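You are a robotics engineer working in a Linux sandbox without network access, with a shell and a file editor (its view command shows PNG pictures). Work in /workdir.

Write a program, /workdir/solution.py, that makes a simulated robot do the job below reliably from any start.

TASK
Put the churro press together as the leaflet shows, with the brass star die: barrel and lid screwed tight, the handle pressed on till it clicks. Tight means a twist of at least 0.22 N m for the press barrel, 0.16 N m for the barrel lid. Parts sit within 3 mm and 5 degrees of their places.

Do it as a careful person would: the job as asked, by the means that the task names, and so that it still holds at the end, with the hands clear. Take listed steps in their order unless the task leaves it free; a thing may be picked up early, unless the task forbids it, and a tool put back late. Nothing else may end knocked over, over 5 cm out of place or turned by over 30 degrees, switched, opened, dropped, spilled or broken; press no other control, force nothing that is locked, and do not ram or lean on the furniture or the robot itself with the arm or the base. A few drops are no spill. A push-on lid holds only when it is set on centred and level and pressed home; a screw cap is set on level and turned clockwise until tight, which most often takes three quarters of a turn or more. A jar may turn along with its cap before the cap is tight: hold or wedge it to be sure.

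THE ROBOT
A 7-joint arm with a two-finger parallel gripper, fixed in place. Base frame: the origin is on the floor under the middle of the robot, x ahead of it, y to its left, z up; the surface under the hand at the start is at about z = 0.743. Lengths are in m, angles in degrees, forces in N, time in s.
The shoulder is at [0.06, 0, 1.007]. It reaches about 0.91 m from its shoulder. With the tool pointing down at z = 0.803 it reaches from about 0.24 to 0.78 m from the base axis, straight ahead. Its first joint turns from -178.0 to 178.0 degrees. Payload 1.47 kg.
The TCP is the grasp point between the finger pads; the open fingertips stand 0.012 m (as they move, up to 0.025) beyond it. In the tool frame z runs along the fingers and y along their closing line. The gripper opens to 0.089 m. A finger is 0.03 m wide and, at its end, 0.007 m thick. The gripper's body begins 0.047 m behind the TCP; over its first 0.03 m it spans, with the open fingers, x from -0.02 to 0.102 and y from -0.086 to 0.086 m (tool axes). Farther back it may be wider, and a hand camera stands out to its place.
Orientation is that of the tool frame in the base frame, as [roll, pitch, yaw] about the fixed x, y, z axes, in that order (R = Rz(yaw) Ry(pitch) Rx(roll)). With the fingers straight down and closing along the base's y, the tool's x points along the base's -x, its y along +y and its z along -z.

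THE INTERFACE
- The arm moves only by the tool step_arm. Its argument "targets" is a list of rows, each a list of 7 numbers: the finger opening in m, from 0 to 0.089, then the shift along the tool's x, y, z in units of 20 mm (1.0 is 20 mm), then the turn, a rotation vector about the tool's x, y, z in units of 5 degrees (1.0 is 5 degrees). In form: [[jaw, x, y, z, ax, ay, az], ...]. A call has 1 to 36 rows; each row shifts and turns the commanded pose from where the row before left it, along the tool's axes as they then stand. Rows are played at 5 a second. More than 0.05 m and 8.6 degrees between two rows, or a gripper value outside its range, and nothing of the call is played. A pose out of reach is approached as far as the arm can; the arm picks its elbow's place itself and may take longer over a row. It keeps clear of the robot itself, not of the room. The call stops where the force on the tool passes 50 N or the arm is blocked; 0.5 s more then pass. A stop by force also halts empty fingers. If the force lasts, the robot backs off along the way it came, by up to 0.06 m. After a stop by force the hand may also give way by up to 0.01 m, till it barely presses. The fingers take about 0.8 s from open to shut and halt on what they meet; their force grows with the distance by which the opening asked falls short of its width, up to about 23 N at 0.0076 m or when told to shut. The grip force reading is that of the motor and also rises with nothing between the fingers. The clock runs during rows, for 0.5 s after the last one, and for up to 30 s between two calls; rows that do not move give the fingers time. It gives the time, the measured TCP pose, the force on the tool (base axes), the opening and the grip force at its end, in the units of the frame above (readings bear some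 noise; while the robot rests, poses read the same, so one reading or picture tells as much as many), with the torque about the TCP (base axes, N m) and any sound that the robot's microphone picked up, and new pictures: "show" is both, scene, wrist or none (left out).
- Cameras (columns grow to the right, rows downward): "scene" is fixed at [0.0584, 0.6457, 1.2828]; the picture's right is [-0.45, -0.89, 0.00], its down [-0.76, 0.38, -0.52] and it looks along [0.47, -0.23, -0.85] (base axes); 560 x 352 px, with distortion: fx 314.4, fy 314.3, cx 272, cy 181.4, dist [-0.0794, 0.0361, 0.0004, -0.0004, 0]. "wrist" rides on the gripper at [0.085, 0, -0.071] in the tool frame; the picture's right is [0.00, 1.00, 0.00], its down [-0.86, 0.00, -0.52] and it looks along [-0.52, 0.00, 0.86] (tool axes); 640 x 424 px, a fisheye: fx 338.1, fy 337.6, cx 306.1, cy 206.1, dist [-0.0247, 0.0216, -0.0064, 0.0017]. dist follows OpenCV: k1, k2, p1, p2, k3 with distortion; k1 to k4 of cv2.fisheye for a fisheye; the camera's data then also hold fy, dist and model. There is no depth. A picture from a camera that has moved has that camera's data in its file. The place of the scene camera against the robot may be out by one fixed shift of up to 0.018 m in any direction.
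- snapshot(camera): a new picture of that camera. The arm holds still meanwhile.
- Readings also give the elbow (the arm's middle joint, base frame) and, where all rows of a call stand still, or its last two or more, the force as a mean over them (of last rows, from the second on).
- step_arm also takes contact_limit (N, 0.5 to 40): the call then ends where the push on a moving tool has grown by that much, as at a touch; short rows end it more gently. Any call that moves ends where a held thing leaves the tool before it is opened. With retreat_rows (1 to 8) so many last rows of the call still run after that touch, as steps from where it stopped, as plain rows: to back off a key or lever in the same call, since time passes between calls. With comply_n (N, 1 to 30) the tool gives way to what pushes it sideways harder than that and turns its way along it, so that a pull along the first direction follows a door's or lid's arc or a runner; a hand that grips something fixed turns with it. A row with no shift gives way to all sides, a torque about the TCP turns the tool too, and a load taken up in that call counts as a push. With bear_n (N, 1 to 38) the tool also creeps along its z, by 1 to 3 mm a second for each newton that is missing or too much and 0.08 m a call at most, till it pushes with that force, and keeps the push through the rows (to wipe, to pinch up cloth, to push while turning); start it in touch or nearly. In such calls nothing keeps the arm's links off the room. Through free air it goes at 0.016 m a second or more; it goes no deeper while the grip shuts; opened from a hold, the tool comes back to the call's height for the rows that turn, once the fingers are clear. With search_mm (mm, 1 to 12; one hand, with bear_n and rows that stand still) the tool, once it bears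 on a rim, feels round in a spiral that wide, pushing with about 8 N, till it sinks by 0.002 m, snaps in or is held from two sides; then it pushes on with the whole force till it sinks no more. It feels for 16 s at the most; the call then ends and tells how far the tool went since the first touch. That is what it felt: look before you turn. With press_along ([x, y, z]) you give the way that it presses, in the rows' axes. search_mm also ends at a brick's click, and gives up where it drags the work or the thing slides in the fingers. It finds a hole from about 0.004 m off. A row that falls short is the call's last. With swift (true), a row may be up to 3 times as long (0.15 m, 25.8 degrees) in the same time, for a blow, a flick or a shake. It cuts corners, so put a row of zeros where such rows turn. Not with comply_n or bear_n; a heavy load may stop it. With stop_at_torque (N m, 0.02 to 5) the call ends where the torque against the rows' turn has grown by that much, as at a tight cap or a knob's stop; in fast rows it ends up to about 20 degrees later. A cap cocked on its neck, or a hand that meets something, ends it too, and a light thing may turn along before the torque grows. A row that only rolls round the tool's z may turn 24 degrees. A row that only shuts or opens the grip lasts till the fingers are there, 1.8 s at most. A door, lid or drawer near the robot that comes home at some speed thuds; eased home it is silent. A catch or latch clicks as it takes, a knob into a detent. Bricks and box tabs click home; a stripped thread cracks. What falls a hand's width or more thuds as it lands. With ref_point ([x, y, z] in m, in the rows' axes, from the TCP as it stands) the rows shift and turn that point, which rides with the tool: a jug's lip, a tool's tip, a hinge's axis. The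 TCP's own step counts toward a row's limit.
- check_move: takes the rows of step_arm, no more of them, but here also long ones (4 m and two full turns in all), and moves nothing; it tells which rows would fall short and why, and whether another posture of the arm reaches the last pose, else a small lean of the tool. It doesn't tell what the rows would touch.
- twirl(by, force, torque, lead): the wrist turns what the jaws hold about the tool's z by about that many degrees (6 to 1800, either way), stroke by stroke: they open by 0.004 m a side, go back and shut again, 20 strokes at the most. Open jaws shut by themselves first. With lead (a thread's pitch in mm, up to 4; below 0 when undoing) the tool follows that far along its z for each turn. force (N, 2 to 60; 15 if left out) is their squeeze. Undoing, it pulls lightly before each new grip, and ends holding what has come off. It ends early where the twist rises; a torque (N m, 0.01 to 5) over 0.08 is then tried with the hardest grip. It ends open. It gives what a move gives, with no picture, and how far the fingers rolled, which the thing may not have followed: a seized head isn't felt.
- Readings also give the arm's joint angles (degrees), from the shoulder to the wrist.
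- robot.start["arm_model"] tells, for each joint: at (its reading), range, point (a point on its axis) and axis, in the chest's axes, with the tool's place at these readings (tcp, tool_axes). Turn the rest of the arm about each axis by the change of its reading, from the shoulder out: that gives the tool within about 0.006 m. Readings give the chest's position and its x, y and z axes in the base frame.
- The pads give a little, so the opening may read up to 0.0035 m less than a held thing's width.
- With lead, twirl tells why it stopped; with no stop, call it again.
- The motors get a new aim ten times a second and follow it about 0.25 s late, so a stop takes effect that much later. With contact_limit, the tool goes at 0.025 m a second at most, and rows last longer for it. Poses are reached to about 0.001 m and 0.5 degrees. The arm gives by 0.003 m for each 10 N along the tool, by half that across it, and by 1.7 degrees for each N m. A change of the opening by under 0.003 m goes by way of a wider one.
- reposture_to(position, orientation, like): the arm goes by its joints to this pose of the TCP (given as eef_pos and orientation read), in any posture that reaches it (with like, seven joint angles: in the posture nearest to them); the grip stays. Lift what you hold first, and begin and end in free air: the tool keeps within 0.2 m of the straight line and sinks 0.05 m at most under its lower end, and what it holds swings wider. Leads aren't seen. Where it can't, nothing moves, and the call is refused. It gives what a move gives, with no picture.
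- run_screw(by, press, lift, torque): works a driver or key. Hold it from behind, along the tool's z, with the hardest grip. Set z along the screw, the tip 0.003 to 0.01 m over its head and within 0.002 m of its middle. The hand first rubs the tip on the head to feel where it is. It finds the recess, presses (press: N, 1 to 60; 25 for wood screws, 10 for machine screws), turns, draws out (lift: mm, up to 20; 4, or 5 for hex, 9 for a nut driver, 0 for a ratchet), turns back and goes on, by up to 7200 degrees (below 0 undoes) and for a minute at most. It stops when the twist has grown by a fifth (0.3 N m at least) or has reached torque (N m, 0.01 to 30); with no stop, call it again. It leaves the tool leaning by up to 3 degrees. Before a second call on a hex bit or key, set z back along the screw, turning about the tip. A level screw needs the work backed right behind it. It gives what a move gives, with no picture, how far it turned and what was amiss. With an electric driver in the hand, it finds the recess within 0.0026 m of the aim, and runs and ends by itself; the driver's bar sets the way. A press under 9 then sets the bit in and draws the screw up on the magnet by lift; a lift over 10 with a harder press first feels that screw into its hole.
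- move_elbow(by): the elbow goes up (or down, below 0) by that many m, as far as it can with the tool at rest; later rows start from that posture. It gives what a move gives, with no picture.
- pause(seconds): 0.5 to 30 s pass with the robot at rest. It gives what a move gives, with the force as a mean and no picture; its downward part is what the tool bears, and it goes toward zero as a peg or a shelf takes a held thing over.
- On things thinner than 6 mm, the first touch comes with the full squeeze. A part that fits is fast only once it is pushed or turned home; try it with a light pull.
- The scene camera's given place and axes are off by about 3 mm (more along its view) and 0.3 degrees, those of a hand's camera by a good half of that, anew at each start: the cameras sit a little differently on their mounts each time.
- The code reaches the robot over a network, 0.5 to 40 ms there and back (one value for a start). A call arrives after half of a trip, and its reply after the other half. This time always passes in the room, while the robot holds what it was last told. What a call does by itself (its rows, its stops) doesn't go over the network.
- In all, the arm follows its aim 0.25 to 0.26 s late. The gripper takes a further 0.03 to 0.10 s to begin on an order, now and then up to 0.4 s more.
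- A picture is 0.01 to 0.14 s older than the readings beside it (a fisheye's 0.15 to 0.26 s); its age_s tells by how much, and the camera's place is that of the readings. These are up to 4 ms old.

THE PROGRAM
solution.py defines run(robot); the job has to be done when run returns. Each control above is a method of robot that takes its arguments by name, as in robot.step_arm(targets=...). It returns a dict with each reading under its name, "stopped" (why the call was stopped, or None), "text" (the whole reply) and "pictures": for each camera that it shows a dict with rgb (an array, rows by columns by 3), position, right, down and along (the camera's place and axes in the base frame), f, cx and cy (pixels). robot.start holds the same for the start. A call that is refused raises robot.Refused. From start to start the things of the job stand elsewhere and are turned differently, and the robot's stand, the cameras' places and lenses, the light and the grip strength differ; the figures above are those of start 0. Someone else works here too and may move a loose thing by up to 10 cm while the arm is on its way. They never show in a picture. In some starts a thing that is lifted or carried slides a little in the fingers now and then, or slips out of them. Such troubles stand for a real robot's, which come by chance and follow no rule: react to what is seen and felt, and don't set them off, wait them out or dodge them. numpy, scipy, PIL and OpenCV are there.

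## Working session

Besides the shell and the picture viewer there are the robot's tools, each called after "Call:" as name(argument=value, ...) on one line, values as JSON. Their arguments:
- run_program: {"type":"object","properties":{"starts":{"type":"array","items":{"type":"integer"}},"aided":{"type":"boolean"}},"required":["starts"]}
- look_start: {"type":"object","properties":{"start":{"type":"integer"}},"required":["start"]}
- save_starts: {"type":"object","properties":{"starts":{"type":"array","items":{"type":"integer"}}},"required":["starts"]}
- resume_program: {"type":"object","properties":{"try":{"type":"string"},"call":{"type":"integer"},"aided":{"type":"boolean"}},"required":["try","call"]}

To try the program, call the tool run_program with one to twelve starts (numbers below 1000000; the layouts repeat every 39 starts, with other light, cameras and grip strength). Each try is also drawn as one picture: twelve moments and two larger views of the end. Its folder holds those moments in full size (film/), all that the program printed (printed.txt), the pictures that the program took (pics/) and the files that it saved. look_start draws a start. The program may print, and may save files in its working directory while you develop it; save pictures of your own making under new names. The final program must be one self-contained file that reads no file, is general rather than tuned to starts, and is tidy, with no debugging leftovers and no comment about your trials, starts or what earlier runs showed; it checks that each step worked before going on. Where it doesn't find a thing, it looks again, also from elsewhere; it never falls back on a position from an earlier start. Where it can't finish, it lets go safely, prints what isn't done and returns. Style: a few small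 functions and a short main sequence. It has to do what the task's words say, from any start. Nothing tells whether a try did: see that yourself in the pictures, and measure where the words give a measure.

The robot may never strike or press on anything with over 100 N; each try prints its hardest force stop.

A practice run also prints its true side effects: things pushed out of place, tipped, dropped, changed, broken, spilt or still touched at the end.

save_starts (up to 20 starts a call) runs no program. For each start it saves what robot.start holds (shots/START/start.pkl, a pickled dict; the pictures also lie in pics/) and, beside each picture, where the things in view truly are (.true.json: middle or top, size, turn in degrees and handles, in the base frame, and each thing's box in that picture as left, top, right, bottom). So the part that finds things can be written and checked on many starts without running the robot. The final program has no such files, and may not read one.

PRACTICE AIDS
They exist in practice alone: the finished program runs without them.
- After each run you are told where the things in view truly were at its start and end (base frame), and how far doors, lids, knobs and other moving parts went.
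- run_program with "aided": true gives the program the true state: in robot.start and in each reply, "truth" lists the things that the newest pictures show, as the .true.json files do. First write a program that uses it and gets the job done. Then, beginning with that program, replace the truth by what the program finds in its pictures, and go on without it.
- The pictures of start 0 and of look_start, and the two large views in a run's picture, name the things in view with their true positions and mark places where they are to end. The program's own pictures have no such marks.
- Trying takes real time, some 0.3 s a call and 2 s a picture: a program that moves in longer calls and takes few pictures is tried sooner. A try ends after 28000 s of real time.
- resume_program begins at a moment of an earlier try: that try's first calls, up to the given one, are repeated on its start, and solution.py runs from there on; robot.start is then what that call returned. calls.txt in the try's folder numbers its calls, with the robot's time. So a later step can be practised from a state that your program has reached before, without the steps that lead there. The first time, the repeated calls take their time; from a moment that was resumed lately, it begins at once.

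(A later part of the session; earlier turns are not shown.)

```bash
cd /workdir && cat src/b_arm* src/c_view* src/d_survey*
```

```text
# ---------------------------------------------------------------- the arm

class Arm:
    """Moves the hand to poses in the base frame and keeps the newest readings."""

    def __init__(self, robot):
        self.robot, self.jaw, self.gain, self.sounds = robot, OPEN, np.ones(3), []
        self.calibrated = False
        self.read(robot.start)
        self.mount = self.pose.inverse() @ camera_pose(robot.start['pictures']['wrist'])

    def read(self, reply):
        R = Rotation.from_euler('xyz', reply['orientation'], degrees=True).as_matrix()
        self.pose = Pose(np.array(reply['eef_pos'], float), R)
        self.width, self.joints = reply['width'], reply['joint angles']
        self.force, self.torque = np.array(reply['wrist_force']), np.array(reply['ft_torque'])
        self.stopped = reply['stopped']
        self.sounds += [str(reply['heard'])] if reply.get('heard') else []
        return not self.stopped

    @property
    def holding(self):
        return self.jaw == 0 and self.width > 0.004

    def path(self, goals, step=0.04, twist=8.0):
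        """Poses through the goals; the hand turns the way that keeps its last joint in range."""
        def between(count):
            t = np.arange(count + 1) / count
            along = unit(first.axis + np.outer(t, goal.axis - first.axis))
            return Pose(first.p + np.outer(t, goal.p - first.p), hand_axes(first_yaw + t * (yaw - first_yaw), along))

        poses, first = [], self.pose
        free_yaw = heading(first.p - SHOULDER) - self.joints[6]
        yaw = free_yaw + wrap(hand_yaw(first.R) - free_yaw)
        for goal, step in zip(goals, np.broadcast_to(step, len(goals))):
            first_yaw, free_yaw = yaw, heading(goal.p - SHOULDER) - posture(goal)[2]
            yaw += wrap(hand_yaw(goal.R) - yaw)
            if abs(yaw - free_yaw) > 180 and abs(yaw - first_yaw) > 20:
                yaw = free_yaw + wrap(yaw - free_yaw)
            rough = between(10).R
            angle = 10.5 * turn_between(rough[:-1], rough[1:]).max()
            poses += list(between(int(max(np.linalg.norm(goal.p - first.p) / step, angle / twist)) + 1)[1:])
            first = goal
        return poses

    def rows(self, goals, step, twist):
        poses = stack([self.pose, *self.path(goals, step, twist)])
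        steps = poses[:-1].inverse() @ poses[1:]
        spins = Rotation.from_matrix(steps.R).as_rotvec(degrees=True)
        return np.column_stack([np.full(len(spins), self.jaw), steps.p / 0.02, spins / 5]).tolist()

    def can_follow(self, goals):
        return not self.robot.check_move(targets=self.rows(goals, 0.15, 24)[:36])['stopped']

    def move(self, *goals, step=0.04, twist=8.0, **options):
        """True if the hand got to the last goal without a stop."""
        rows = self.rows(goals, step, twist)
        rows += [[self.jaw] + [0.0] * 6] * (len(rows) > 3 and not options)
        return all(self.read(self.robot.step_arm(targets=rows[first:first + 36], **options))
                   for first in range(0, len(rows), 36))

    def go(self, *goals, **options):
        if not self.move(*goals, **options) or np.linalg.norm(goals[-1].p - self.pose.p) > 0.015:
            raise Trouble(f'a move fell short: {self.stopped}')

    def lift_elbow(self):
        if abs(np.prod(np.sin(np.radians(self.joints[1:3])))) > 0.35:
            self.read(self.robot.move_elbow(by=0.3))

    def unwind(self):
        """Brings the elbow back over the arm if it has swung far aside; the hand has to be high and clear."""
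        if abs(self.joints[2]) > 60:
            bearing = heading(self.pose.p - SHOULDER)
            self.read(self.robot.reposture_to(
                position=[*(SHOULDER + 0.35 * level(bearing))[:2], 1.15], orientation=[180.0, 0.0, float(bearing)],
                like=[float(bearing), -15.0, 0.0, 100.0, 0.0, 95.0, 0.0]))

    def settle(self, goal, point=(0, 0, 0)):
        """Moves to a near goal and trims away what the joints' friction leaves at a point of the tool."""
        self.go(goal, step=0.02, twist=5)
        for _ in range(7):
            error = goal.p - self.pose.p + (goal.R - self.pose.R) @ point
            spin = Rotation.from_matrix(goal.R @ self.pose.R.T).as_rotvec(degrees=True)
            if np.linalg.norm(error * [1, 1, 0.6]) < 0.0003 and np.linalg.norm(spin) < 0.5:
                break
            R = turn(0.6 * spin * (np.linalg.norm(spin) > 0.3)) @ self.pose.R
            self.go(Pose(self.pose.p + 0.6 * error - (R - self.pose.R) @ point, R))

    def feel(self, by, limit=4.0, step=0.003):
        """Moves slowly until the hand meets something; True if it did."""
        return not self.move(self.pose.shifted(by), step=step, contact_limit=limit)

    def still(self, count=1, **options):
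        return self.read(self.robot.step_arm(targets=[[self.jaw] + [0.0] * 6] * count, **options))

    def twist(self, count=4):
        """The mean torque about the vertical over so many readings."""
        total = 0.0
        for _ in range(count):
            self.still()
            total += self.torque[2] / count
        return total

    def grip(self, width):
        self.jaw = float(min(width, OPEN))
        self.still()

    def twirl(self, **how):
        self.read(self.robot.twirl(**how))
        self.jaw = float(min(self.width, OPEN))

    def look(self):
        self.still()
        picture = self.robot.snapshot(camera='wrist')['pictures']['wrist']
        return View(picture, self.pose, self.mount, self.width, self.gain)


# ---------------------------------------------------------------- pictures

def camera_pose(picture):
    axes = np.array([picture['right'], picture['down'], picture['along']], float).T
    return Pose(np.array(picture['position'], float), Rotation.from_matrix(axes).as_matrix())


def project(picture, points):
    """Pixels of points given in the camera's frame."""
    x, y, z = np.moveaxis(points, -1, 0)
    k, off_axis = picture['dist'], np.hypot(x, y) + 1e-12
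    if picture['model'] == 'fisheye':
        t = np.arctan2(off_axis, z)
        scale = t * np.polyval([k[3], k[2], k[1], k[0], 1], np.minimum(t * t, 1.7)) / off_axis
    else:
        z = np.maximum(z, 1e-3)
        scale = np.polyval([k[1], k[0], 1], np.minimum(off_axis / z, 1.5) ** 2) / z
    return np.stack([picture['f'] * x * scale + picture['cx'], picture['fy'] * y * scale + picture['cy']], -1)


def sample(image, pixels):
    pixels = pixels.astype(np.float32)
    return cv2.remap(image, pixels[..., 0], pixels[..., 1], cv2.INTER_LINEAR)


def has_colour(rgb, colour):
    r, g, b = np.moveaxis(rgb + 6, -1, 0)
    values = np.log(r / g), np.log(g / b), rgb.mean(-1)
    return np.all([(low < v) & (v < high) for v, (low, high) in zip(values, colour)], 0)


class View:
    """A picture of the hand's camera, with the hand's pose at that moment."""

    def __init__(self, picture, hand, mount, width, gain):
        self.picture, self.hand, self.mount = picture, hand, mount
        self.rgb = cv2.GaussianBlur((picture['rgb'] * gain).astype(np.float32), (0, 0), 0.7)
        dx, dy = (cv2.Sobel(self.rgb, -1, *order, scale=1 / 8) for order in ((1, 0), (0, 1)))
        dim = (self.rgb.mean(-1) + 40) / 140
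        self.tensor = np.dstack([(dx * dx).sum(-1), (dx * dy).sum(-1), (dy * dy).sum(-1)]) / dim[..., None]
        self.free = np.zeros(dim.shape, np.float32)
        self.free[3:-48, 3:-3] = 1
        self.free[self.covered(fingers(width), hand, 4)] = 0

    @property
    def camera(self):
        return self.hand @ self.mount

    def pixels(self, points):
        return project(self.picture, self.camera.local(points))

    def covered(self, solids, pose, border):
        """The pixels that the solids cover, with a border of so many more."""
        mask = np.zeros(self.rgb.shape[:2], np.uint8)
        for solid in solids:
            hull = cv2.convexHull(self.pixels(pose.carry(wire([solid], 0.006))).round().astype(np.int32))
            cv2.fillConvexPoly(mask, hull, 1)
            cv2.polylines(mask, [hull], True, 1, 2 * border)
        return mask > 0

    def without(self, part, pose):
        """The same view with a part blanked out."""
        view = copy(self)
        view.free = self.free * ~self.covered(part.solids, pose, 3)
        return view

    def edge_strength(self, pixels, normals):
        """Contrast across the normals; none where the picture changes along them or the hand is in the way."""
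        xx, xy, yy = np.moveaxis(sample(self.tensor, pixels), -1, 0)
        across = xx * normals[..., 0] ** 2 + 2 * xy * normals[..., 0] * normals[..., 1] + yy * normals[..., 1] ** 2
        return np.sqrt(np.maximum(across - 3 * (xx + yy - across), 0)) * (sample(self.free, pixels) > 0.9)


def colour_share(views, part, poses):
    """For each pose: the share of the part's spots that show its colour."""
    hits = seen = 0
    for view in views:
        pixels = view.pixels(poses.carry(part.spots).reshape(-1, len(part.spots), 3))
        free = sample(view.free, pixels) > 0.9
        hits, seen = hits + (free & has_colour(sample(view.rgb, pixels), part.colour)).sum(1), seen + free.sum(1)
    return hits / np.maximum(seen, 3)


def colour_fit(views, part, pose):
    """How well the part's colour shows on it and ends at its outline."""
    share = colour_share(views, part, pose)[0]
    if part.colour in (GREY, STEEL, WHITE):
        return max(share, 0.5 * (abs(pose.axis[2]) < 0.7))      # on its side, steel mirrors the mat
    around = [v.rgb[v.covered(part.solids, pose, 7) & ~v.covered(part.solids, pose, 3) & (v.free > 0)] for v in views]
    return share * (1 - has_colour(np.vstack(around + [MAT_RGB]), part.colour).mean())


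def edge_matches(view, solids, pose, spread, axes, others):
    """For the body's outline in a view: how each point moves across its edge with the body's pose
    and with the camera's mount, and the offsets and weights of the picture's edges near it."""
    eye = view.camera.p
    middle = pose.p + pose.axis * np.mean([solid.centre[2] for solid in solids])
    gap = max(0.0025, np.linalg.norm(eye - middle) / 70)
    points, tangents = outline(solids, pose.local(eye), gap, lambda rays: nearest(others, pose.carry(rays)))
    points, tangents = pose.carry(points), tangents @ pose.R.T
    pixels = view.pixels(points)
    free = sample(view.free, pixels[None])[0] > 0.9 if len(points) else []
    if np.sum(free) < 5:
        return np.zeros((0, 12)), np.zeros((0, 6)), np.zeros((0, 6))
    points, tangents, pixels = points[free], tangents[free], pixels[free]
    normals = unit(view.pixels(points + 1e-5 * tangents) - pixels)[:, ::-1] * [1, -1]
    slope = np.stack([((view.pixels(points + d) - pixels) * normals).sum(-1) for d in 1e-5 * np.eye(3)], -1) / 1e-5
    by_body = [slope @ axes, np.radians(np.cross(points - middle, slope)) @ axes]
    by_mount = [-slope @ view.hand.R, -np.radians(np.cross(points - eye, slope)) @ view.hand.R]
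    jacobian = np.hstack(by_body + by_mount)
    span = np.clip(2.5 * np.linalg.norm(jacobian * spread, axis=1).max(), 4, 45)
    steps = np.arange(-span, span, 0.5)
    strength = view.edge_strength(pixels[:, None] + steps[:, None] * normals[:, None], normals[:, None])
    before, peak, after = strength[:, :-2], strength[:, 1:-1], strength[:, 2:]
    weight = np.where((peak > before) & (peak >= after) & (before * after > 0), peak ** 2 / (peak ** 2 + 5 ** 2), 0)
    offset = steps[1:-1] + 0.25 * (before - after) / np.minimum(before - 2 * peak + after, -1e-6)
    best = np.argsort(-weight, 1)[:, :6]
    return jacobian, np.take_along_axis(offset, best, 1), np.take_along_axis(weight, best, 1)


def edge_fits(views, part, pose, others=()):
    """For each point of the part's outline in the views: how well it lies on an edge."""
    found = [edge_matches(view, part.solids, pose, np.zeros(12), np.eye(3), others) for view in views]
    _, offsets, weights = (np.vstack(v) for v in zip(*found))
    return (weights * np.exp(-0.5 * (offsets / 0.7) ** 2)).max(1)


def agreement(views, part, pose, others=()):
    """The share of the part's outline that lies on edges."""
    fits = edge_fits(views, part, pose, others)
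    return fits.mean() if len(fits) >= 12 else 0.0


def align(jacobian, offsets, weights, prior, spread, tries):
    """The change that lays most outline points on edges, sought from several first guesses."""
    change = np.random.default_rng(0).normal(size=(tries, 12)) * spread * (np.arange(tries) > 0)[:, None]
    stiffness = np.diag(1 / np.maximum(prior[1], 1e-7) ** 2)
    for blur in (4, 3, 2, 2, 1.4, 1.4, 1, 1, 0.7, 0.7) if tries > 1 else (1, 0.7, 0.7, 0.7):
        miss = offsets - (change @ jacobian.T)[..., None]
        fit = weights * np.exp(-0.5 * (miss / blur) ** 2)
        pick = fit.argmax(-1)[..., None]
        fit, miss = np.take_along_axis(fit, pick, -1)[..., 0], np.take_along_axis(miss, pick, -1)[..., 0]
        weighted = (fit[..., None] * jacobian).transpose(0, 2, 1) / (2 * blur) ** 2
        pull = weighted @ miss[..., None] - stiffness @ (prior[0] + change)[..., None]
        change = change + np.linalg.solve(weighted @ jacobian + stiffness, pull)[..., 0]
    score = fit.sum(1) - 2 * ((prior[0] + change) ** 2 @ np.diag(stiffness))
    return change[score.argmax()], fit[score.argmax()].mean()


def fit_pose(views, solids, pose, spread, others=(), mount_spread=(0,) * 6, tries=48, axes=np.eye(3)):
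    """Fits a body's outline to the views. spread: how far its place (m) and turn (degrees) may be off
    along each of the axes; others: things that may hide it. With mount_spread the camera's mount is
    corrected too. Gives the pose and the share of the outline that lies on edges."""
    spread, moved, quality = np.array([*spread, *mount_spread], float), np.zeros(12), 0.0
    for scale, count in ((1, tries), (0.3, tries // 4), (0.05, 1)):
        found = [edge_matches(view, solids, pose, scale * spread, axes, others) for view in views]
        jacobian, offsets, weights = (np.vstack(v) for v in zip(*found))
        if len(jacobian) < 12:
            return pose, 0.0
        change, quality = align(jacobian, offsets, weights, (moved, spread), scale * spread, max(count, 1))
        moved += change
        arm = pose.axis * np.mean([solid.centre[2] for solid in solids])
        spin = turn(axes @ change[3:6])
        pose = Pose(pose.p + arm + axes @ change[:3] - spin @ arm, spin @ pose.R)
        mount = views[0].mount
        mount.p, mount.R = mount.p + change[6:9], turn(change[9:]) @ mount.R
    return pose, quality


# ---------------------------------------------------------------- finding things

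MAT_HALF = 0.168, 0.26


def score(found):
    return found[1]


def grid(half, cell):
    x, y = (np.arange(-round(h / cell), round(h / cell) + 1) * cell for h in half)
    return np.dstack([*np.meshgrid(x, y), np.zeros((len(y), len(x)))])


def largest_patch(mask):
    labels, _ = ndimage.label(ndimage.binary_opening(mask, iterations=2))
    return labels == 1 + np.argmax(np.bincount(labels.ravel(), minlength=2)[1:])


def find_mat(pictures):
    """The mat's pose (x away from the robot) and the gains that give it its usual colour, or None."""
    points = grid((0.9, 1.0), 0.005) + TABLE * UP
    colours = np.array([sample(p['rgb'], project(p, camera_pose(p).local(points))) for p in pictures], float)
    r, g, b = np.moveaxis(colours, -1, 0)
    green = (g > 1.12 * r) & (g > 1.05 * b) & (g > 30)
    mat = largest_patch(green.any(0))
    if mat.sum() < 2000:
        return None
    (x, y), size, angle = cv2.minAreaRect(points[mat][:, :2].astype(np.float32))
    centre, yaw = np.array([x, y, TABLE]), angle + 90.0 * (size[0] > size[1])
    yaw += 180 * (level(yaw) @ (centre - SHOULDER) < 0)
    return Pose(centre, turn(yaw * UP)), MAT_RGB / np.median(colours[green & mat], 0)


class Survey:
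    """Several views from above, laid over each other in level layers over the mat.
    Given the views of an earlier time, it heeds only what has changed since."""
    CELL, STEP, HALF = 0.002, 0.004, (0.28, 0.40)

    def __init__(self, views, mat, earlier=()):
        self.views, self.mat, self.layers = views, mat, {}
        self.earlier = Survey(earlier, mat) if earlier else None
        self.points = grid(self.HALF, self.CELL)

    def off_mat(self, by):
        return (np.abs(self.points[..., :2]) > np.add(MAT_HALF, by)).any(-1)

    def flatten(self, view, z, *images):
        """Images of a view, laid on the level plane z over the mat."""
        coarse = view.pixels(self.mat.carry(self.points[::10, ::10] + z * UP))
        rows, columns = np.indices(self.points.shape[:2]) / 10
        pixels = sample(coarse.astype(np.float32), np.dstack([columns, rows]))
        return [sample(image, pixels) for image in images]

    def edges(self, index):
        """Edge directions (as doubled angles) on which the views agree in one layer."""
        if index not in self.layers:
            total = count = 0
            for view in self.views:
                rgb, free = self.flatten(view, index * self.STEP, view.rgb, view.free)
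                dx, dy = (cv2.Sobel(rgb, -1, *order, scale=1 / 8) for order in ((1, 0), (0, 1)))
                xx, xy, yy = (cv2.transform(v, np.ones((1, 3))) for v in (dx * dx, dx * dy, dy * dy))
                total, count = total + free * (xx - yy + 2j * xy) / (xx + yy + 8 ** 2), count + free
            known = self.earlier.edges(index) if self.earlier else 0
            self.layers[index] = (total / np.maximum(count, 2) - known).astype(np.complex64)
        return self.layers[index]

    def match(self, part, rest):
        """How well the part, lying as rest, fits the edges at each place on the mat."""
        points, tangents = outline(part.solids, rest.local(100 * UP), 0.006)
        points, tangents = rest.carry(points), tangents @ rest.R.T
        total = np.zeros(self.points.shape[:2], np.float32)
        for point, tangent in zip(points, tangents):
            layer = self.edges(round(point[2] / self.STEP))
            agree = (layer * np.complex64(-(tangent[0] - 1j * tangent[1]) ** 2)).real
            total += np.roll(agree, -np.round(point[1::-1] / self.CELL).astype(int), (0, 1))
        return total / len(points)

    def candidates(self, part, ways):
        """Poses for the part, the best by edges and colour first."""
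        found = []
        for way in ways:
            span = part.period if abs(way.axis[2]) > 0.99 else 360
            for yaw in np.arange(0, span or 1, 12):
                rest = Pose(way.p, turn(yaw * UP) @ way.R)
                match = self.match(part, rest)
                peaks = np.flatnonzero(match == cv2.dilate(match, np.ones((9, 9))))
                peaks = peaks[np.argsort(-match.flat[peaks])[:25]]
                poses = self.mat @ rest.shifted(self.points.reshape(-1, 3)[peaks])
                shares = colour_share(self.views, part, poses) + bool(self.earlier)
                found += [(Pose(p, poses.R), s) for p, s in zip(poses.p, match.flat[peaks] * shares)]
        return [pose for pose, _ in sorted(found, key=score, reverse=True)]

    def refine(self, part, guess, others):
        """The part's pose near a guess and how well it fits; not at all if it would lie within another thing."""
        spin = 5 if part.period or abs(guess.axis[2]) < 0.9 else 0
        pose, quality = fit_pose(self.views, part.solids, guess, (0.002, 0.002, 0.0015, 5, 5, spin), tries=24)
        colour = colour_fit(self.views, part, pose)
        if self.earlier and quality:
            quality -= edge_fits(self.earlier.views, part, pose).sum() / len(edge_fits(self.views, part, pose))
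            colour = (1 + colour) / 2
        return pose, quality * colour * (np.mean(nearest(others, pose.carry(wire(part.solids, 0.01))) < -0.001) < 0.1)

    def find(self, part, ways, others=()):
        """The part's likeliest pose, if it lies in one of these ways, and how well it fits."""
        tried, best = [], (None, 0.0)
        for guess in self.candidates(part, ways)[:30]:
            if len(tried) < 5 and best[1] < 0.45 and all(np.linalg.norm(guess.p - p) > 0.008 for p in tried):
                tried.append(guess.p)
                best = max(best, self.refine(part, guess, others), key=score)
        return best

    def find_fallen(self, part, others):
        """The same for a part that may lie any way up, on the mat or on the stand's plate."""
        return max((self.find(part, [way, way.shifted(PLATE_TOP * UP)], others) for way in part.rests + part.falls),
                   key=score)

    def find_stand(self):
        """The same for the stand: first its red plate, then the way it faces."""
        red, green = (sum(self.flatten(view, PLATE_TOP, has_colour(view.rgb, colour) * view.free)[0]
                          for view in self.views) for colour in (RED, GREEN))
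        plate = largest_patch((red > 1.5) & (green < 0.5) & ~self.off_mat(0.04))
        if plate.sum() < 1000:
            return None, 0.0
        (x, y), _, angle = cv2.minAreaRect(self.points[plate][:, :2].astype(np.float32))
        guesses = [self.mat @ Pose([x, y, 0] - R @ PLATE.centre * [1, 1, 0], R)
                   for R in turn(np.outer(angle + np.arange(0, 360, 90), UP))]
        return max((fit_pose(self.views, STAND.solids, guess, (0.004, 0.004, 0, 0, 0, 4)) for guess in guesses),
                   key=score)

    def clutter(self, things):
        """Distances from whatever else lies low on the table, in layers over the mat."""
        floor, taken = [], []
        for view in self.views:
            known = np.any([view.covered(part.solids, pose, 3) for part, pose in things], 0)
            green, grey = has_colour(view.rgb, GREEN), has_colour(view.rgb, GREY)
            floor.append(np.dstack([green, grey, ~known]).astype(np.float32) * view.free[..., None])
        for index in range(1, 10):
            seen = np.array([self.flatten(v, index * self.STEP, f)[0] > 0.5 for v, f in zip(self.views, floor)])
            bare = seen[..., 0] | seen[..., 1] & self.off_mat(-0.01)
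            filled = ((seen[..., 2] & ~bare).sum(0) >= 2) & ~bare.any(0)
            taken.append(ndimage.binary_opening(filled, np.ones((2, 2))))
        taken = np.logical_and.accumulate(taken[:1] + taken)
        return ndimage.distance_transform_edt(~taken, (self.STEP, self.CELL, self.CELL))
```

```bash
cd /workdir && cat src/e_plan*
```

```text
# ---------------------------------------------------------------- planning

SLACK = 0.006           # gap between each open finger and the part
DISH_DROP = 0.078       # how far in front of the neck the dish is set down
YAWS = np.arange(0, 360, 10.0)
TILTS = [(0, 0.0), (15, 6.0), (90, 25.0), (100, 30.0)]      # at which a part may be put down, with their costs


def hold(part, yaws, pitch=0.0, shift=0.0, depth=1.0, roll=0.0):
    """Hand poses in the part's frame: turned by yaws, pitched about the closing line, slid along the pads."""
    R = turn(np.multiply.outer(yaws, UP)) @ turn([roll, 0, 0]) @ turn([0, pitch, 0]) @ np.diag([1.0, -1.0, -1.0])
    return Pose(part.grip * UP + R @ [shift, 0, depth * part.depth - fingertip(part.width)], R)


def holds(part, pitches, rolls=(0,)):
    """Ways to hold the part that keep the rest of it clear of the hand, with their costs, the plainest first."""
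    ways = product(pitches, (0, -0.008, 0.008), (1, 0.6), rolls)
    points = wire(part.solids, 0.004)
    hand = fingers(part.width + 0.002, SLACK)[:6] + [Solid((-0.036, -0.056, -0.2), (0.112, 0.056, -0.044))]
    found = [(0.12 * min(abs(pitch), 70) + 300 * abs(shift) + 6 * (1 - depth),
              hold(part, part.yaws, pitch, shift, depth, roll)) for pitch, shift, depth, roll in ways]
    return sorted((way for way in found if distance(hand, way[1][0].local(points)).min() > 0), key=lambda f: f[0])


class Bench:
    """What is known of the table: where the things are, and how near the hand comes to them."""

    def __init__(self, mat):
        self.mat, self.stand, self.clutter = mat, None, None
        self.loose, self.fitted, self.barred, self.dropped = {}, [], [], set()
        self.backgrounds = {}   # for each part: views of the table with that part blanked out
        self.held = None        # the part in the fingers and the hand's pose in its frame
        self.drawn = False      # the stand has been drawn nearer
        self.entry = 0.0        # the dish is slid in from this far aside of the stand's front

    def seat(self, part, height=None):
        return self.stand.shifted((part.seat if height is None else height) * UP)

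    def press(self):
        return [(STAND, self.stand)] + [(part, self.seat(part)) for part in self.fitted]

    def things(self, but=None):
        return [thing for thing in self.press() + list(self.loose.items()) if thing[0] is not but]

    def todo(self):
        return [part for part in PARTS if part not in self.fitted]

    def lose(self, part):
        self.loose.pop(part, None)
        self.dropped.add(part)

    def at_press(self, pose):
        return np.linalg.norm((pose.p - self.stand.p)[:2]) < 0.04

    def offset(self, part):
        """Where a part is from its place in the press, in the stand's axes; far off unless it is upright."""
        if part not in self.loose or angle_between(self.loose[part].axis, UP) > 4:
            return np.ones(3)
        return self.seat(part).local(self.loose[part].p)

    def seated(self, part):
        x, y, z = self.offset(part)
        askew = part.period and abs(self.loose[part].R[:, 0] @ self.stand.R[:, 1]) > np.sin(np.radians(3))
        return np.hypot(x, y) < 0.0022 and -0.003 < z < 0.0018 and not askew

    def landed(self, part):
        """True if the part is on the press, ready to be screwed or slid home."""
        x, y, z = self.offset(part)
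        if part is DISH:
            return abs(x) < 0.012 - y and np.hypot(x, y) < DISH_DROP + 0.012 and abs(z) < 0.003
        return np.hypot(x, y) < 0.0022 and -0.003 < z < part.landing - part.seat + 0.0018

    def shortfall(self, points, margins, but):
        """For each row of points: by how many mm they come too near to things; going into them counts more."""
        local = self.mat.local(points)
        x, z = local[..., 0], local[..., 2]
        leaflet = np.maximum((MAT_HALF[0] + 0.025 - x) * 0.81 + z * 0.59, z - 0.265)
        cells = np.round([z / Survey.STEP, *((local[..., k] + Survey.HALF[k]) / Survey.CELL for k in (1, 0))])
        inside = [np.clip(c, 0, n - 1).astype(int) for c, n in zip(cells, self.clutter.shape)]
        clutter = self.clutter[tuple(inside)] + np.maximum(cells[0] - inside[0], 0) * Survey.STEP
        total = 0
        for weight, gap, margin in ((1, nearest(self.things(but), points), margins), (0.5, leaflet, margins),
                                    (1, clutter, margins), (1, z + 0.0005, margins - 0.004)):
            short = (margin - gap).clip(0) + 3 * (np.minimum(margin, 0.001) - gap).clip(0) + 15 * (-0.0015 - gap).clip(0)
            total = total + 1000 * weight * (short.max(-1) + 5 * short.mean(-1))
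        return total

    def crowding(self, hands, width, but=None, slack=SLACK, load=(), spare=0.0):
        """Cost of each hand pose by nearness to things and a cramped wrist. load: points carried; spare: more room."""
        links = fingers(width, slack)
        groups = [(wire(links[:2], 0.011), 0.004), (wire(links[2:], 0.02), 0.007), (wire(HAND_BODY, 0.03), 0.012),
                  (np.reshape(load, (-1, 3)), 0.008)]
        wrists, forearms, _ = posture(hands)
        arms = [(wrists - along * forearms)[:, None] + np.vstack([ring(0.045, -0.03, 5), -0.06 * UP])
                for along in (0, 0.08, 0.16)]
        points = np.hstack([hands.carry(np.vstack([g[0] for g in groups])), *arms])
        margins = np.concatenate([np.full(len(points), margin) for points, margin in groups] + [[0.025] * 18])
        return self.shortfall(points, margins + np.reshape(spare, (-1, 1)), but) + 0.4 * cramp(hands)

    def cost(self, hands, *sizes, **options):
        """The crowding of poses to stop in; infinite out of reach, and higher where a try has failed."""
        costs, good = np.full(len(hands.p), np.inf), reachable(hands)
        if good.any():
            costs[good] = self.crowding(hands[good], *sizes, **options)
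        for bad in self.barred:
            alike = (np.abs(hands.R[..., 1] @ bad.R[:, 1]) > 0.93) & (hands.axis @ bad.axis > 0.97)
            costs += 25 * (alike & (np.linalg.norm(hands.p - bad.p, axis=1) < 0.05))
        return costs

    def spot(self, part):
        """Where the part is set down."""
        ahead = self.stand.R @ level(self.entry - 90) * DISH_DROP * (part is DISH)
        return self.seat(part, part.landing).shifted(ahead)

    def placings(self, part, grip, width):
        """Poses for the part on that spot, and their costs with this grip."""
        poses = self.spot(part) @ Pose(np.zeros((len(part.yaws), 3)), turn(np.outer(part.yaws, UP)))
        return poses, sum(self.cost((poses @ grip).shifted(rise * UP), width, part)
                          for rise in (part.give, part.mouth - part.landing + 0.008))

    def free_spots(self, part):
        """The best few free patches of the mat for the part, with their costs."""
        spots = self.mat.carry(grid(np.subtract(MAT_HALF, 0.05), 0.02).reshape(-1, 3))
        costs = self.shortfall(spots[:, None] + np.vstack([ring(0.03, 0.04), ring(0.03, 0.02), ring(0.015, 0.02, 6)]),
                               0.02, part)
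        costs += 100 * (0.2 - np.linalg.norm(spots - self.stand.p, axis=1)).clip(0)
        costs += 30 * np.abs(np.linalg.norm((spots - SHOULDER)[:, :2], axis=1) - 0.44)
        best = []
        for index in np.argsort(costs):
            if len(best) < 6 and all(np.linalg.norm(spots[index] - spots[other]) > 0.05 for other in best):
                best.append(index)
        return spots[best], costs[best] - costs.min()

    def standings(self, part, grip, width, patches):
        """Poses that stand the part on a patch, or lay it on its side for another grip, and their costs."""
        hinge = np.array([0.0, 1.0, 0.0]) if part.period else grip.R[:, 1]
        tilts = [(tilt, cost) for tilt, cost in TILTS if tilt % 90 == 0 or not part.period]
        ways = [(spot, turn(yaw * UP) @ turn(side * tilt * hinge), spot_cost + cost)
                for (spot, spot_cost), (tilt, cost), yaw in product(zip(*patches), tilts, YAWS[::3])
                for side in ((1, -1) if tilt else (1,))]
        spots, R, costs = (np.array(v) for v in zip(*ways))
        points = wire(part.solids, 0.014)
        poses = Pose(spots - R[..., 2] * part.height / 2, R)
        poses = poses.shifted((TABLE - poses.carry(points)[..., 2].min(1, keepdims=True)) * UP)
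        costs += 10 * np.sum(poses.axis * level(heading(spots - SHOULDER)), -1).clip(0)
        return poses, costs + self.leaning_cost((poses @ grip).shifted(0.002 * UP), width, part)

    def leaning_cost(self, hands, width, but):
        """The cost of poses that work on the mat, where the hand cannot lean far."""
        leans = angle_between(hands.axis, -UP)
        costs = np.full(len(leans), np.inf)
        costs[leans < 70] = 0.03 * leans[leans < 70] + self.cost(hands[leans < 70], width, but)
        return costs

    def plan_place(self, part, grip, hand):
        poses, costs = self.placings(part, grip, part.width)
        if costs.min() > 60:
            raise Trouble(f'the {part.name} cannot be put on as it is held')
        return poses[np.argmin(costs + 0.05 * angle_between((poses @ grip).R[..., 0], hand.R[:, 0]))]

    def best_grip(self, part, width, ways, ends, hand):
        """Of the ways to hold it, the grip (hand in the part's frame) that best suits picking and putting down."""
        best, best_cost = None, np.inf
        for cost, grips in ways:
            if cost >= best_cost:
                break
            hands = self.loose[part] @ grips
            cost = cost + self.leaning_cost(hands, width, part)
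            if cost.min() >= best_cost:
                continue
            cost += ends(part, grips[0], width)[1].min() + 0.004 * angle_between(hands.R[..., 0], hand.R[:, 0])
            for clear in (backed(hands, 0.035), hands.shifted(0.02 * UP)):
                cost[cost < best_cost] += 0.5 * self.cost(clear[cost < best_cost], width, part)
            if cost.min() < best_cost:
                best, best_cost = grips[cost.argmin()], cost.min()
        return best, best_cost

    def plan_grasp(self, part, hand):
        """A grip, the part's width there, and whether that takes it to the press or only stands it up."""
        grip, cost = self.best_grip(part, part.width, holds(part, np.arange(-67.5, 68, 7.5)), self.placings, hand)
        plan = grip, part.width, True
        note('plan', part, round(cost, 1), grip and round(float(angle_between(grip.axis, -UP))))
        if cost > 30:
            width, height = part.regrip or (part.width, part.grip)
            ways = holds(replace(part, width=width, grip=height, depth=min(part.depth, 0.007)),
                         np.arange(-180, 180, 7.5), (0, 90) if part.period else (0,))
            other, detour = self.best_grip(part, width, ways, partial(self.standings, patches=self.free_spots(part)), hand)
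            note('rescue', part, round(detour, 1), other and round(float(angle_between(other.axis, -UP))))
            if detour + 15 < cost:
                plan = other, width, False
        if plan[0] is None:
            raise Trouble(f'the {part.name} is out of reach')
        return plan

    def plan_push(self, start, bound=np.inf):
        """The cost of pushing the dish from start to its place with the shut hand, and the hand before and after."""
        tips, way = wire(fingers(0.0)[:2], 0.004), unit((self.stand.p - start) * [1, 1, 0])
        sides, yaws = (v.ravel() for v in np.meshgrid(np.arange(-90, 91, 15), np.arange(0, 360, 15)))
        best = bound, None, None
        for lean in range(20, 63, 6):
            along = level(heading(way) + sides) * np.sin(np.radians(lean)) - UP * np.cos(np.radians(lean))
            R = hand_axes(heading(way) + yaws, along)
            points = Pose(np.zeros(3), R).carry(tips)
            low = points[..., 2].min(1)
            lead = np.where(points[..., 2] < low[:, None] + 0.012, points @ way, -1)
            weights = np.exp((lead - lead.max(1, keepdims=True)) / 0.0005)
            weights /= weights.sum(1, keepdims=True)
            touch = (points * weights[..., None]).sum(1)
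            breadth = np.sqrt((((points - touch[:, None]) @ np.cross(UP, way)) ** 2 * weights).sum(1))
            touch[:, 2] = low
            ends = Pose(self.seat(DISH).p - DISH.width / 2 * way + 0.003 * UP - touch, R)
            starts = ends.shifted((start - self.stand.p) * [1, 1, 0] - 0.006 * way)
            cost = 0.15 * lean + 0.01 * np.abs(sides) + 1000 * (0.004 - breadth).clip(0)
            for hands in (ends, starts):
                cost[cost < best[0]] += self.cost(hands[cost < best[0]], 0.0, DISH, 0.0)
            if cost.min() < best[0]:
                best = cost.min(), starts[cost.argmin()], ends[cost.argmin()]
        return best

    def plan_entry(self):
        """Chooses the side from which the dish is slid in, as near the front as the arm can manage."""
        best, best_cost = 0.0, np.inf
        for self.entry in (0.0, 20.0, -20.0, 38.0, -38.0):
            detour = 0.2 * abs(self.entry)
            if detour + 6 < best_cost:
                cost, start, _ = self.plan_push(self.spot(DISH).p, best_cost - detour)
                best, best_cost = (self.entry, cost + detour) if start else (best, best_cost)
        note('entry', best, best_cost)
        self.entry = best

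    def load(self):
        """The part in the fingers and its outline in the tool frame."""
        part, grip = self.held or (None, None)
        return part, grip.inverse().carry(wire(part.solids, 0.014)) if part else ()

    def plan_route(self, arm, goal):
        """Poses that lead to the goal over or round whatever stands between, or None."""
        (part, load), ends, span = self.load(), (arm.pose, goal), (goal.p - arm.pose.p) * [1, 1, 0]
        lowest = max(arm.pose.p[2], goal.p[2], (TABLE + 0.18) * (not part and np.linalg.norm(span) > 0.1))
        ups = [[UP] + [end.axis / end.axis[2]] * int(-0.97 < end.axis[2] < -0.3) for end in ends]
        ways = product(np.arange(0, 0.31, 0.03), (0, 0.1, -0.1, 0.18, -0.18), *ups)
        allowed = self.crowding(stack(ends), arm.width, part, 0.0, load)
        best, best_cost = None, np.inf
        for rise, detour, *up in sorted(ways, key=lambda way: way[0] + abs(way[1])):
            if 60 * (rise + abs(detour)) >= best_cost:
                break
            via = [end.shifted((lowest + rise - end.p[2]) * way) for end, way in zip(ends, up)]
            if detour:
                via.insert(1, Pose((via[0].p + via[1].p) / 2 + span / 4 + detour * unit(np.cross(UP, span)), goal.R))
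            route = [*map(within_reach, via), goal]
            hands = stack(arm.path(route, 0.02, 12))
            far = np.array([np.linalg.norm(hands.p - end.p, axis=1) for end in ends])
            costs = self.crowding(hands, arm.width, part, 0.0, load, np.minimum(far.min(0) / 4, 0.015))
            worst = (costs - (allowed[:, None] * (far < 0.06)).max(0)).max()
            if worst < 18 and worst + 60 * (rise + abs(detour)) < best_cost:
                best, best_cost = route, worst + 60 * (rise + abs(detour))
        note('route', best_cost) if best_cost > 20 else None
        return best

    def plan_hover(self, hand):
        """A pose over the one that sets the held part down, from which to see both it and the press."""
        (part, load), rises = self.load(), np.array([0.03, 0.018, 0.008])
        hands = hand.shifted(np.outer(part.mouth - part.landing + rises, UP))
        hands = Pose(hands.p, np.array([hand.R] * 3))
        return hands[np.argmin(self.cost(hands, part.width, part, 0.0, load) - 200 * rises)]

    def plan_rest(self, arm):
        """A pose of the hand that puts the held part down on the mat."""
        part, grip = self.held
        poses, costs = self.standings(part, grip, arm.width, self.free_spots(part))
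        costs += 10 * np.linalg.norm(poses.p - arm.pose.p, axis=1)
        note('rest', part, costs.min(), poses[costs.argmin()])
        return (poses @ grip)[np.argmin(costs + 0.01 * angle_between((poses @ grip).R[..., 0], arm.pose.R[:, 0]))]

    def plan_look(self, arm, target, views):
        """A free pose of the open hand that shows a point well, from another side than the views do."""
        leans = [-UP] + [unit(level(way) * slope - UP) for slope in (0.35, 0.7) for way in np.arange(0, 360, 45.0)]
        R = np.vstack([hand_axes(YAWS[::3], np.tile(lean, (12, 1))) for lean in leans])
        best, best_cost = arm.pose, np.inf
        for aside, back in ((0, 0.07), (0, 0.11), (0.05, 0.11), (0.05, 0.16), (0.08, 0.24)):
            hands = Pose(target + R @ [aside, 0, -back], R)
            sights = unit((hands @ arm.mount).p - target)
            cost = 60 * back + 0.05 * angle_between(hands.axis, -UP) + 0.15 * abs(angle_between(sights, UP) - 35)
            cost += 0.01 * turn_between(arm.pose.R, R)
            for view in views:
                cost += 0.25 * (55 - angle_between(sights, unit(view.camera.p - target))).clip(0)
            rays = target + sights[:, None] * np.linspace(0.04, 0.2, 17)[:, None]
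            cost += 3 * (nearest(self.things(), rays) < 0.004).sum(1)
            for some in np.array_split(np.argsort(cost), 8):
                if cost[some[0]] < best_cost:
                    total = cost[some] + self.cost(hands[some], OPEN, slack=0.0, spare=0.015)
                    if total.min() < best_cost:
                        best, best_cost = hands[some[total.argmin()]], total.min()
        return best

    def plan_shift(self):
        """A pose close by for the stand, if work on it would be at the arm's limit where it is, or None."""
        def strain(stands):
            neck = stands.p - SHOULDER
            aside = np.abs(wrap(heading(-stands.R[..., 1]) - heading(neck)))
            limit = np.interp(aside, [0, 40, 90], [0.58, 0.62, 0.665])
            return 1000 * (np.hypot(neck[..., 0], neck[..., 1]) - limit).clip(0)

        if strain(self.stand) < 3:
            return None
        ways, lengths, turns = (v.ravel() for v in np.meshgrid(
            heading(SHOULDER - self.stand.p) + np.arange(-60, 61, 12), np.arange(0.008, 0.041, 0.008), [0, -10, 10, -20, 20]))
        middles = self.stand.carry(PLATE.centre[None] * [1, 1, 0]) + level(ways) * lengths[:, None]
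        R = turn(np.outer(turns, UP)) @ self.stand.R
        stands = Pose(middles - R @ (PLATE.centre * [1, 1, 0]), R)
        rim = wire([PLATE], 0.008)
        costs = 2 * self.shortfall(stands.carry(rim[rim[:, 2] > 0.005]), 0.005, STAND)
        return stands[np.argmin(costs + strain(stands) + 50 * lengths + 0.15 * np.abs(turns))]
```

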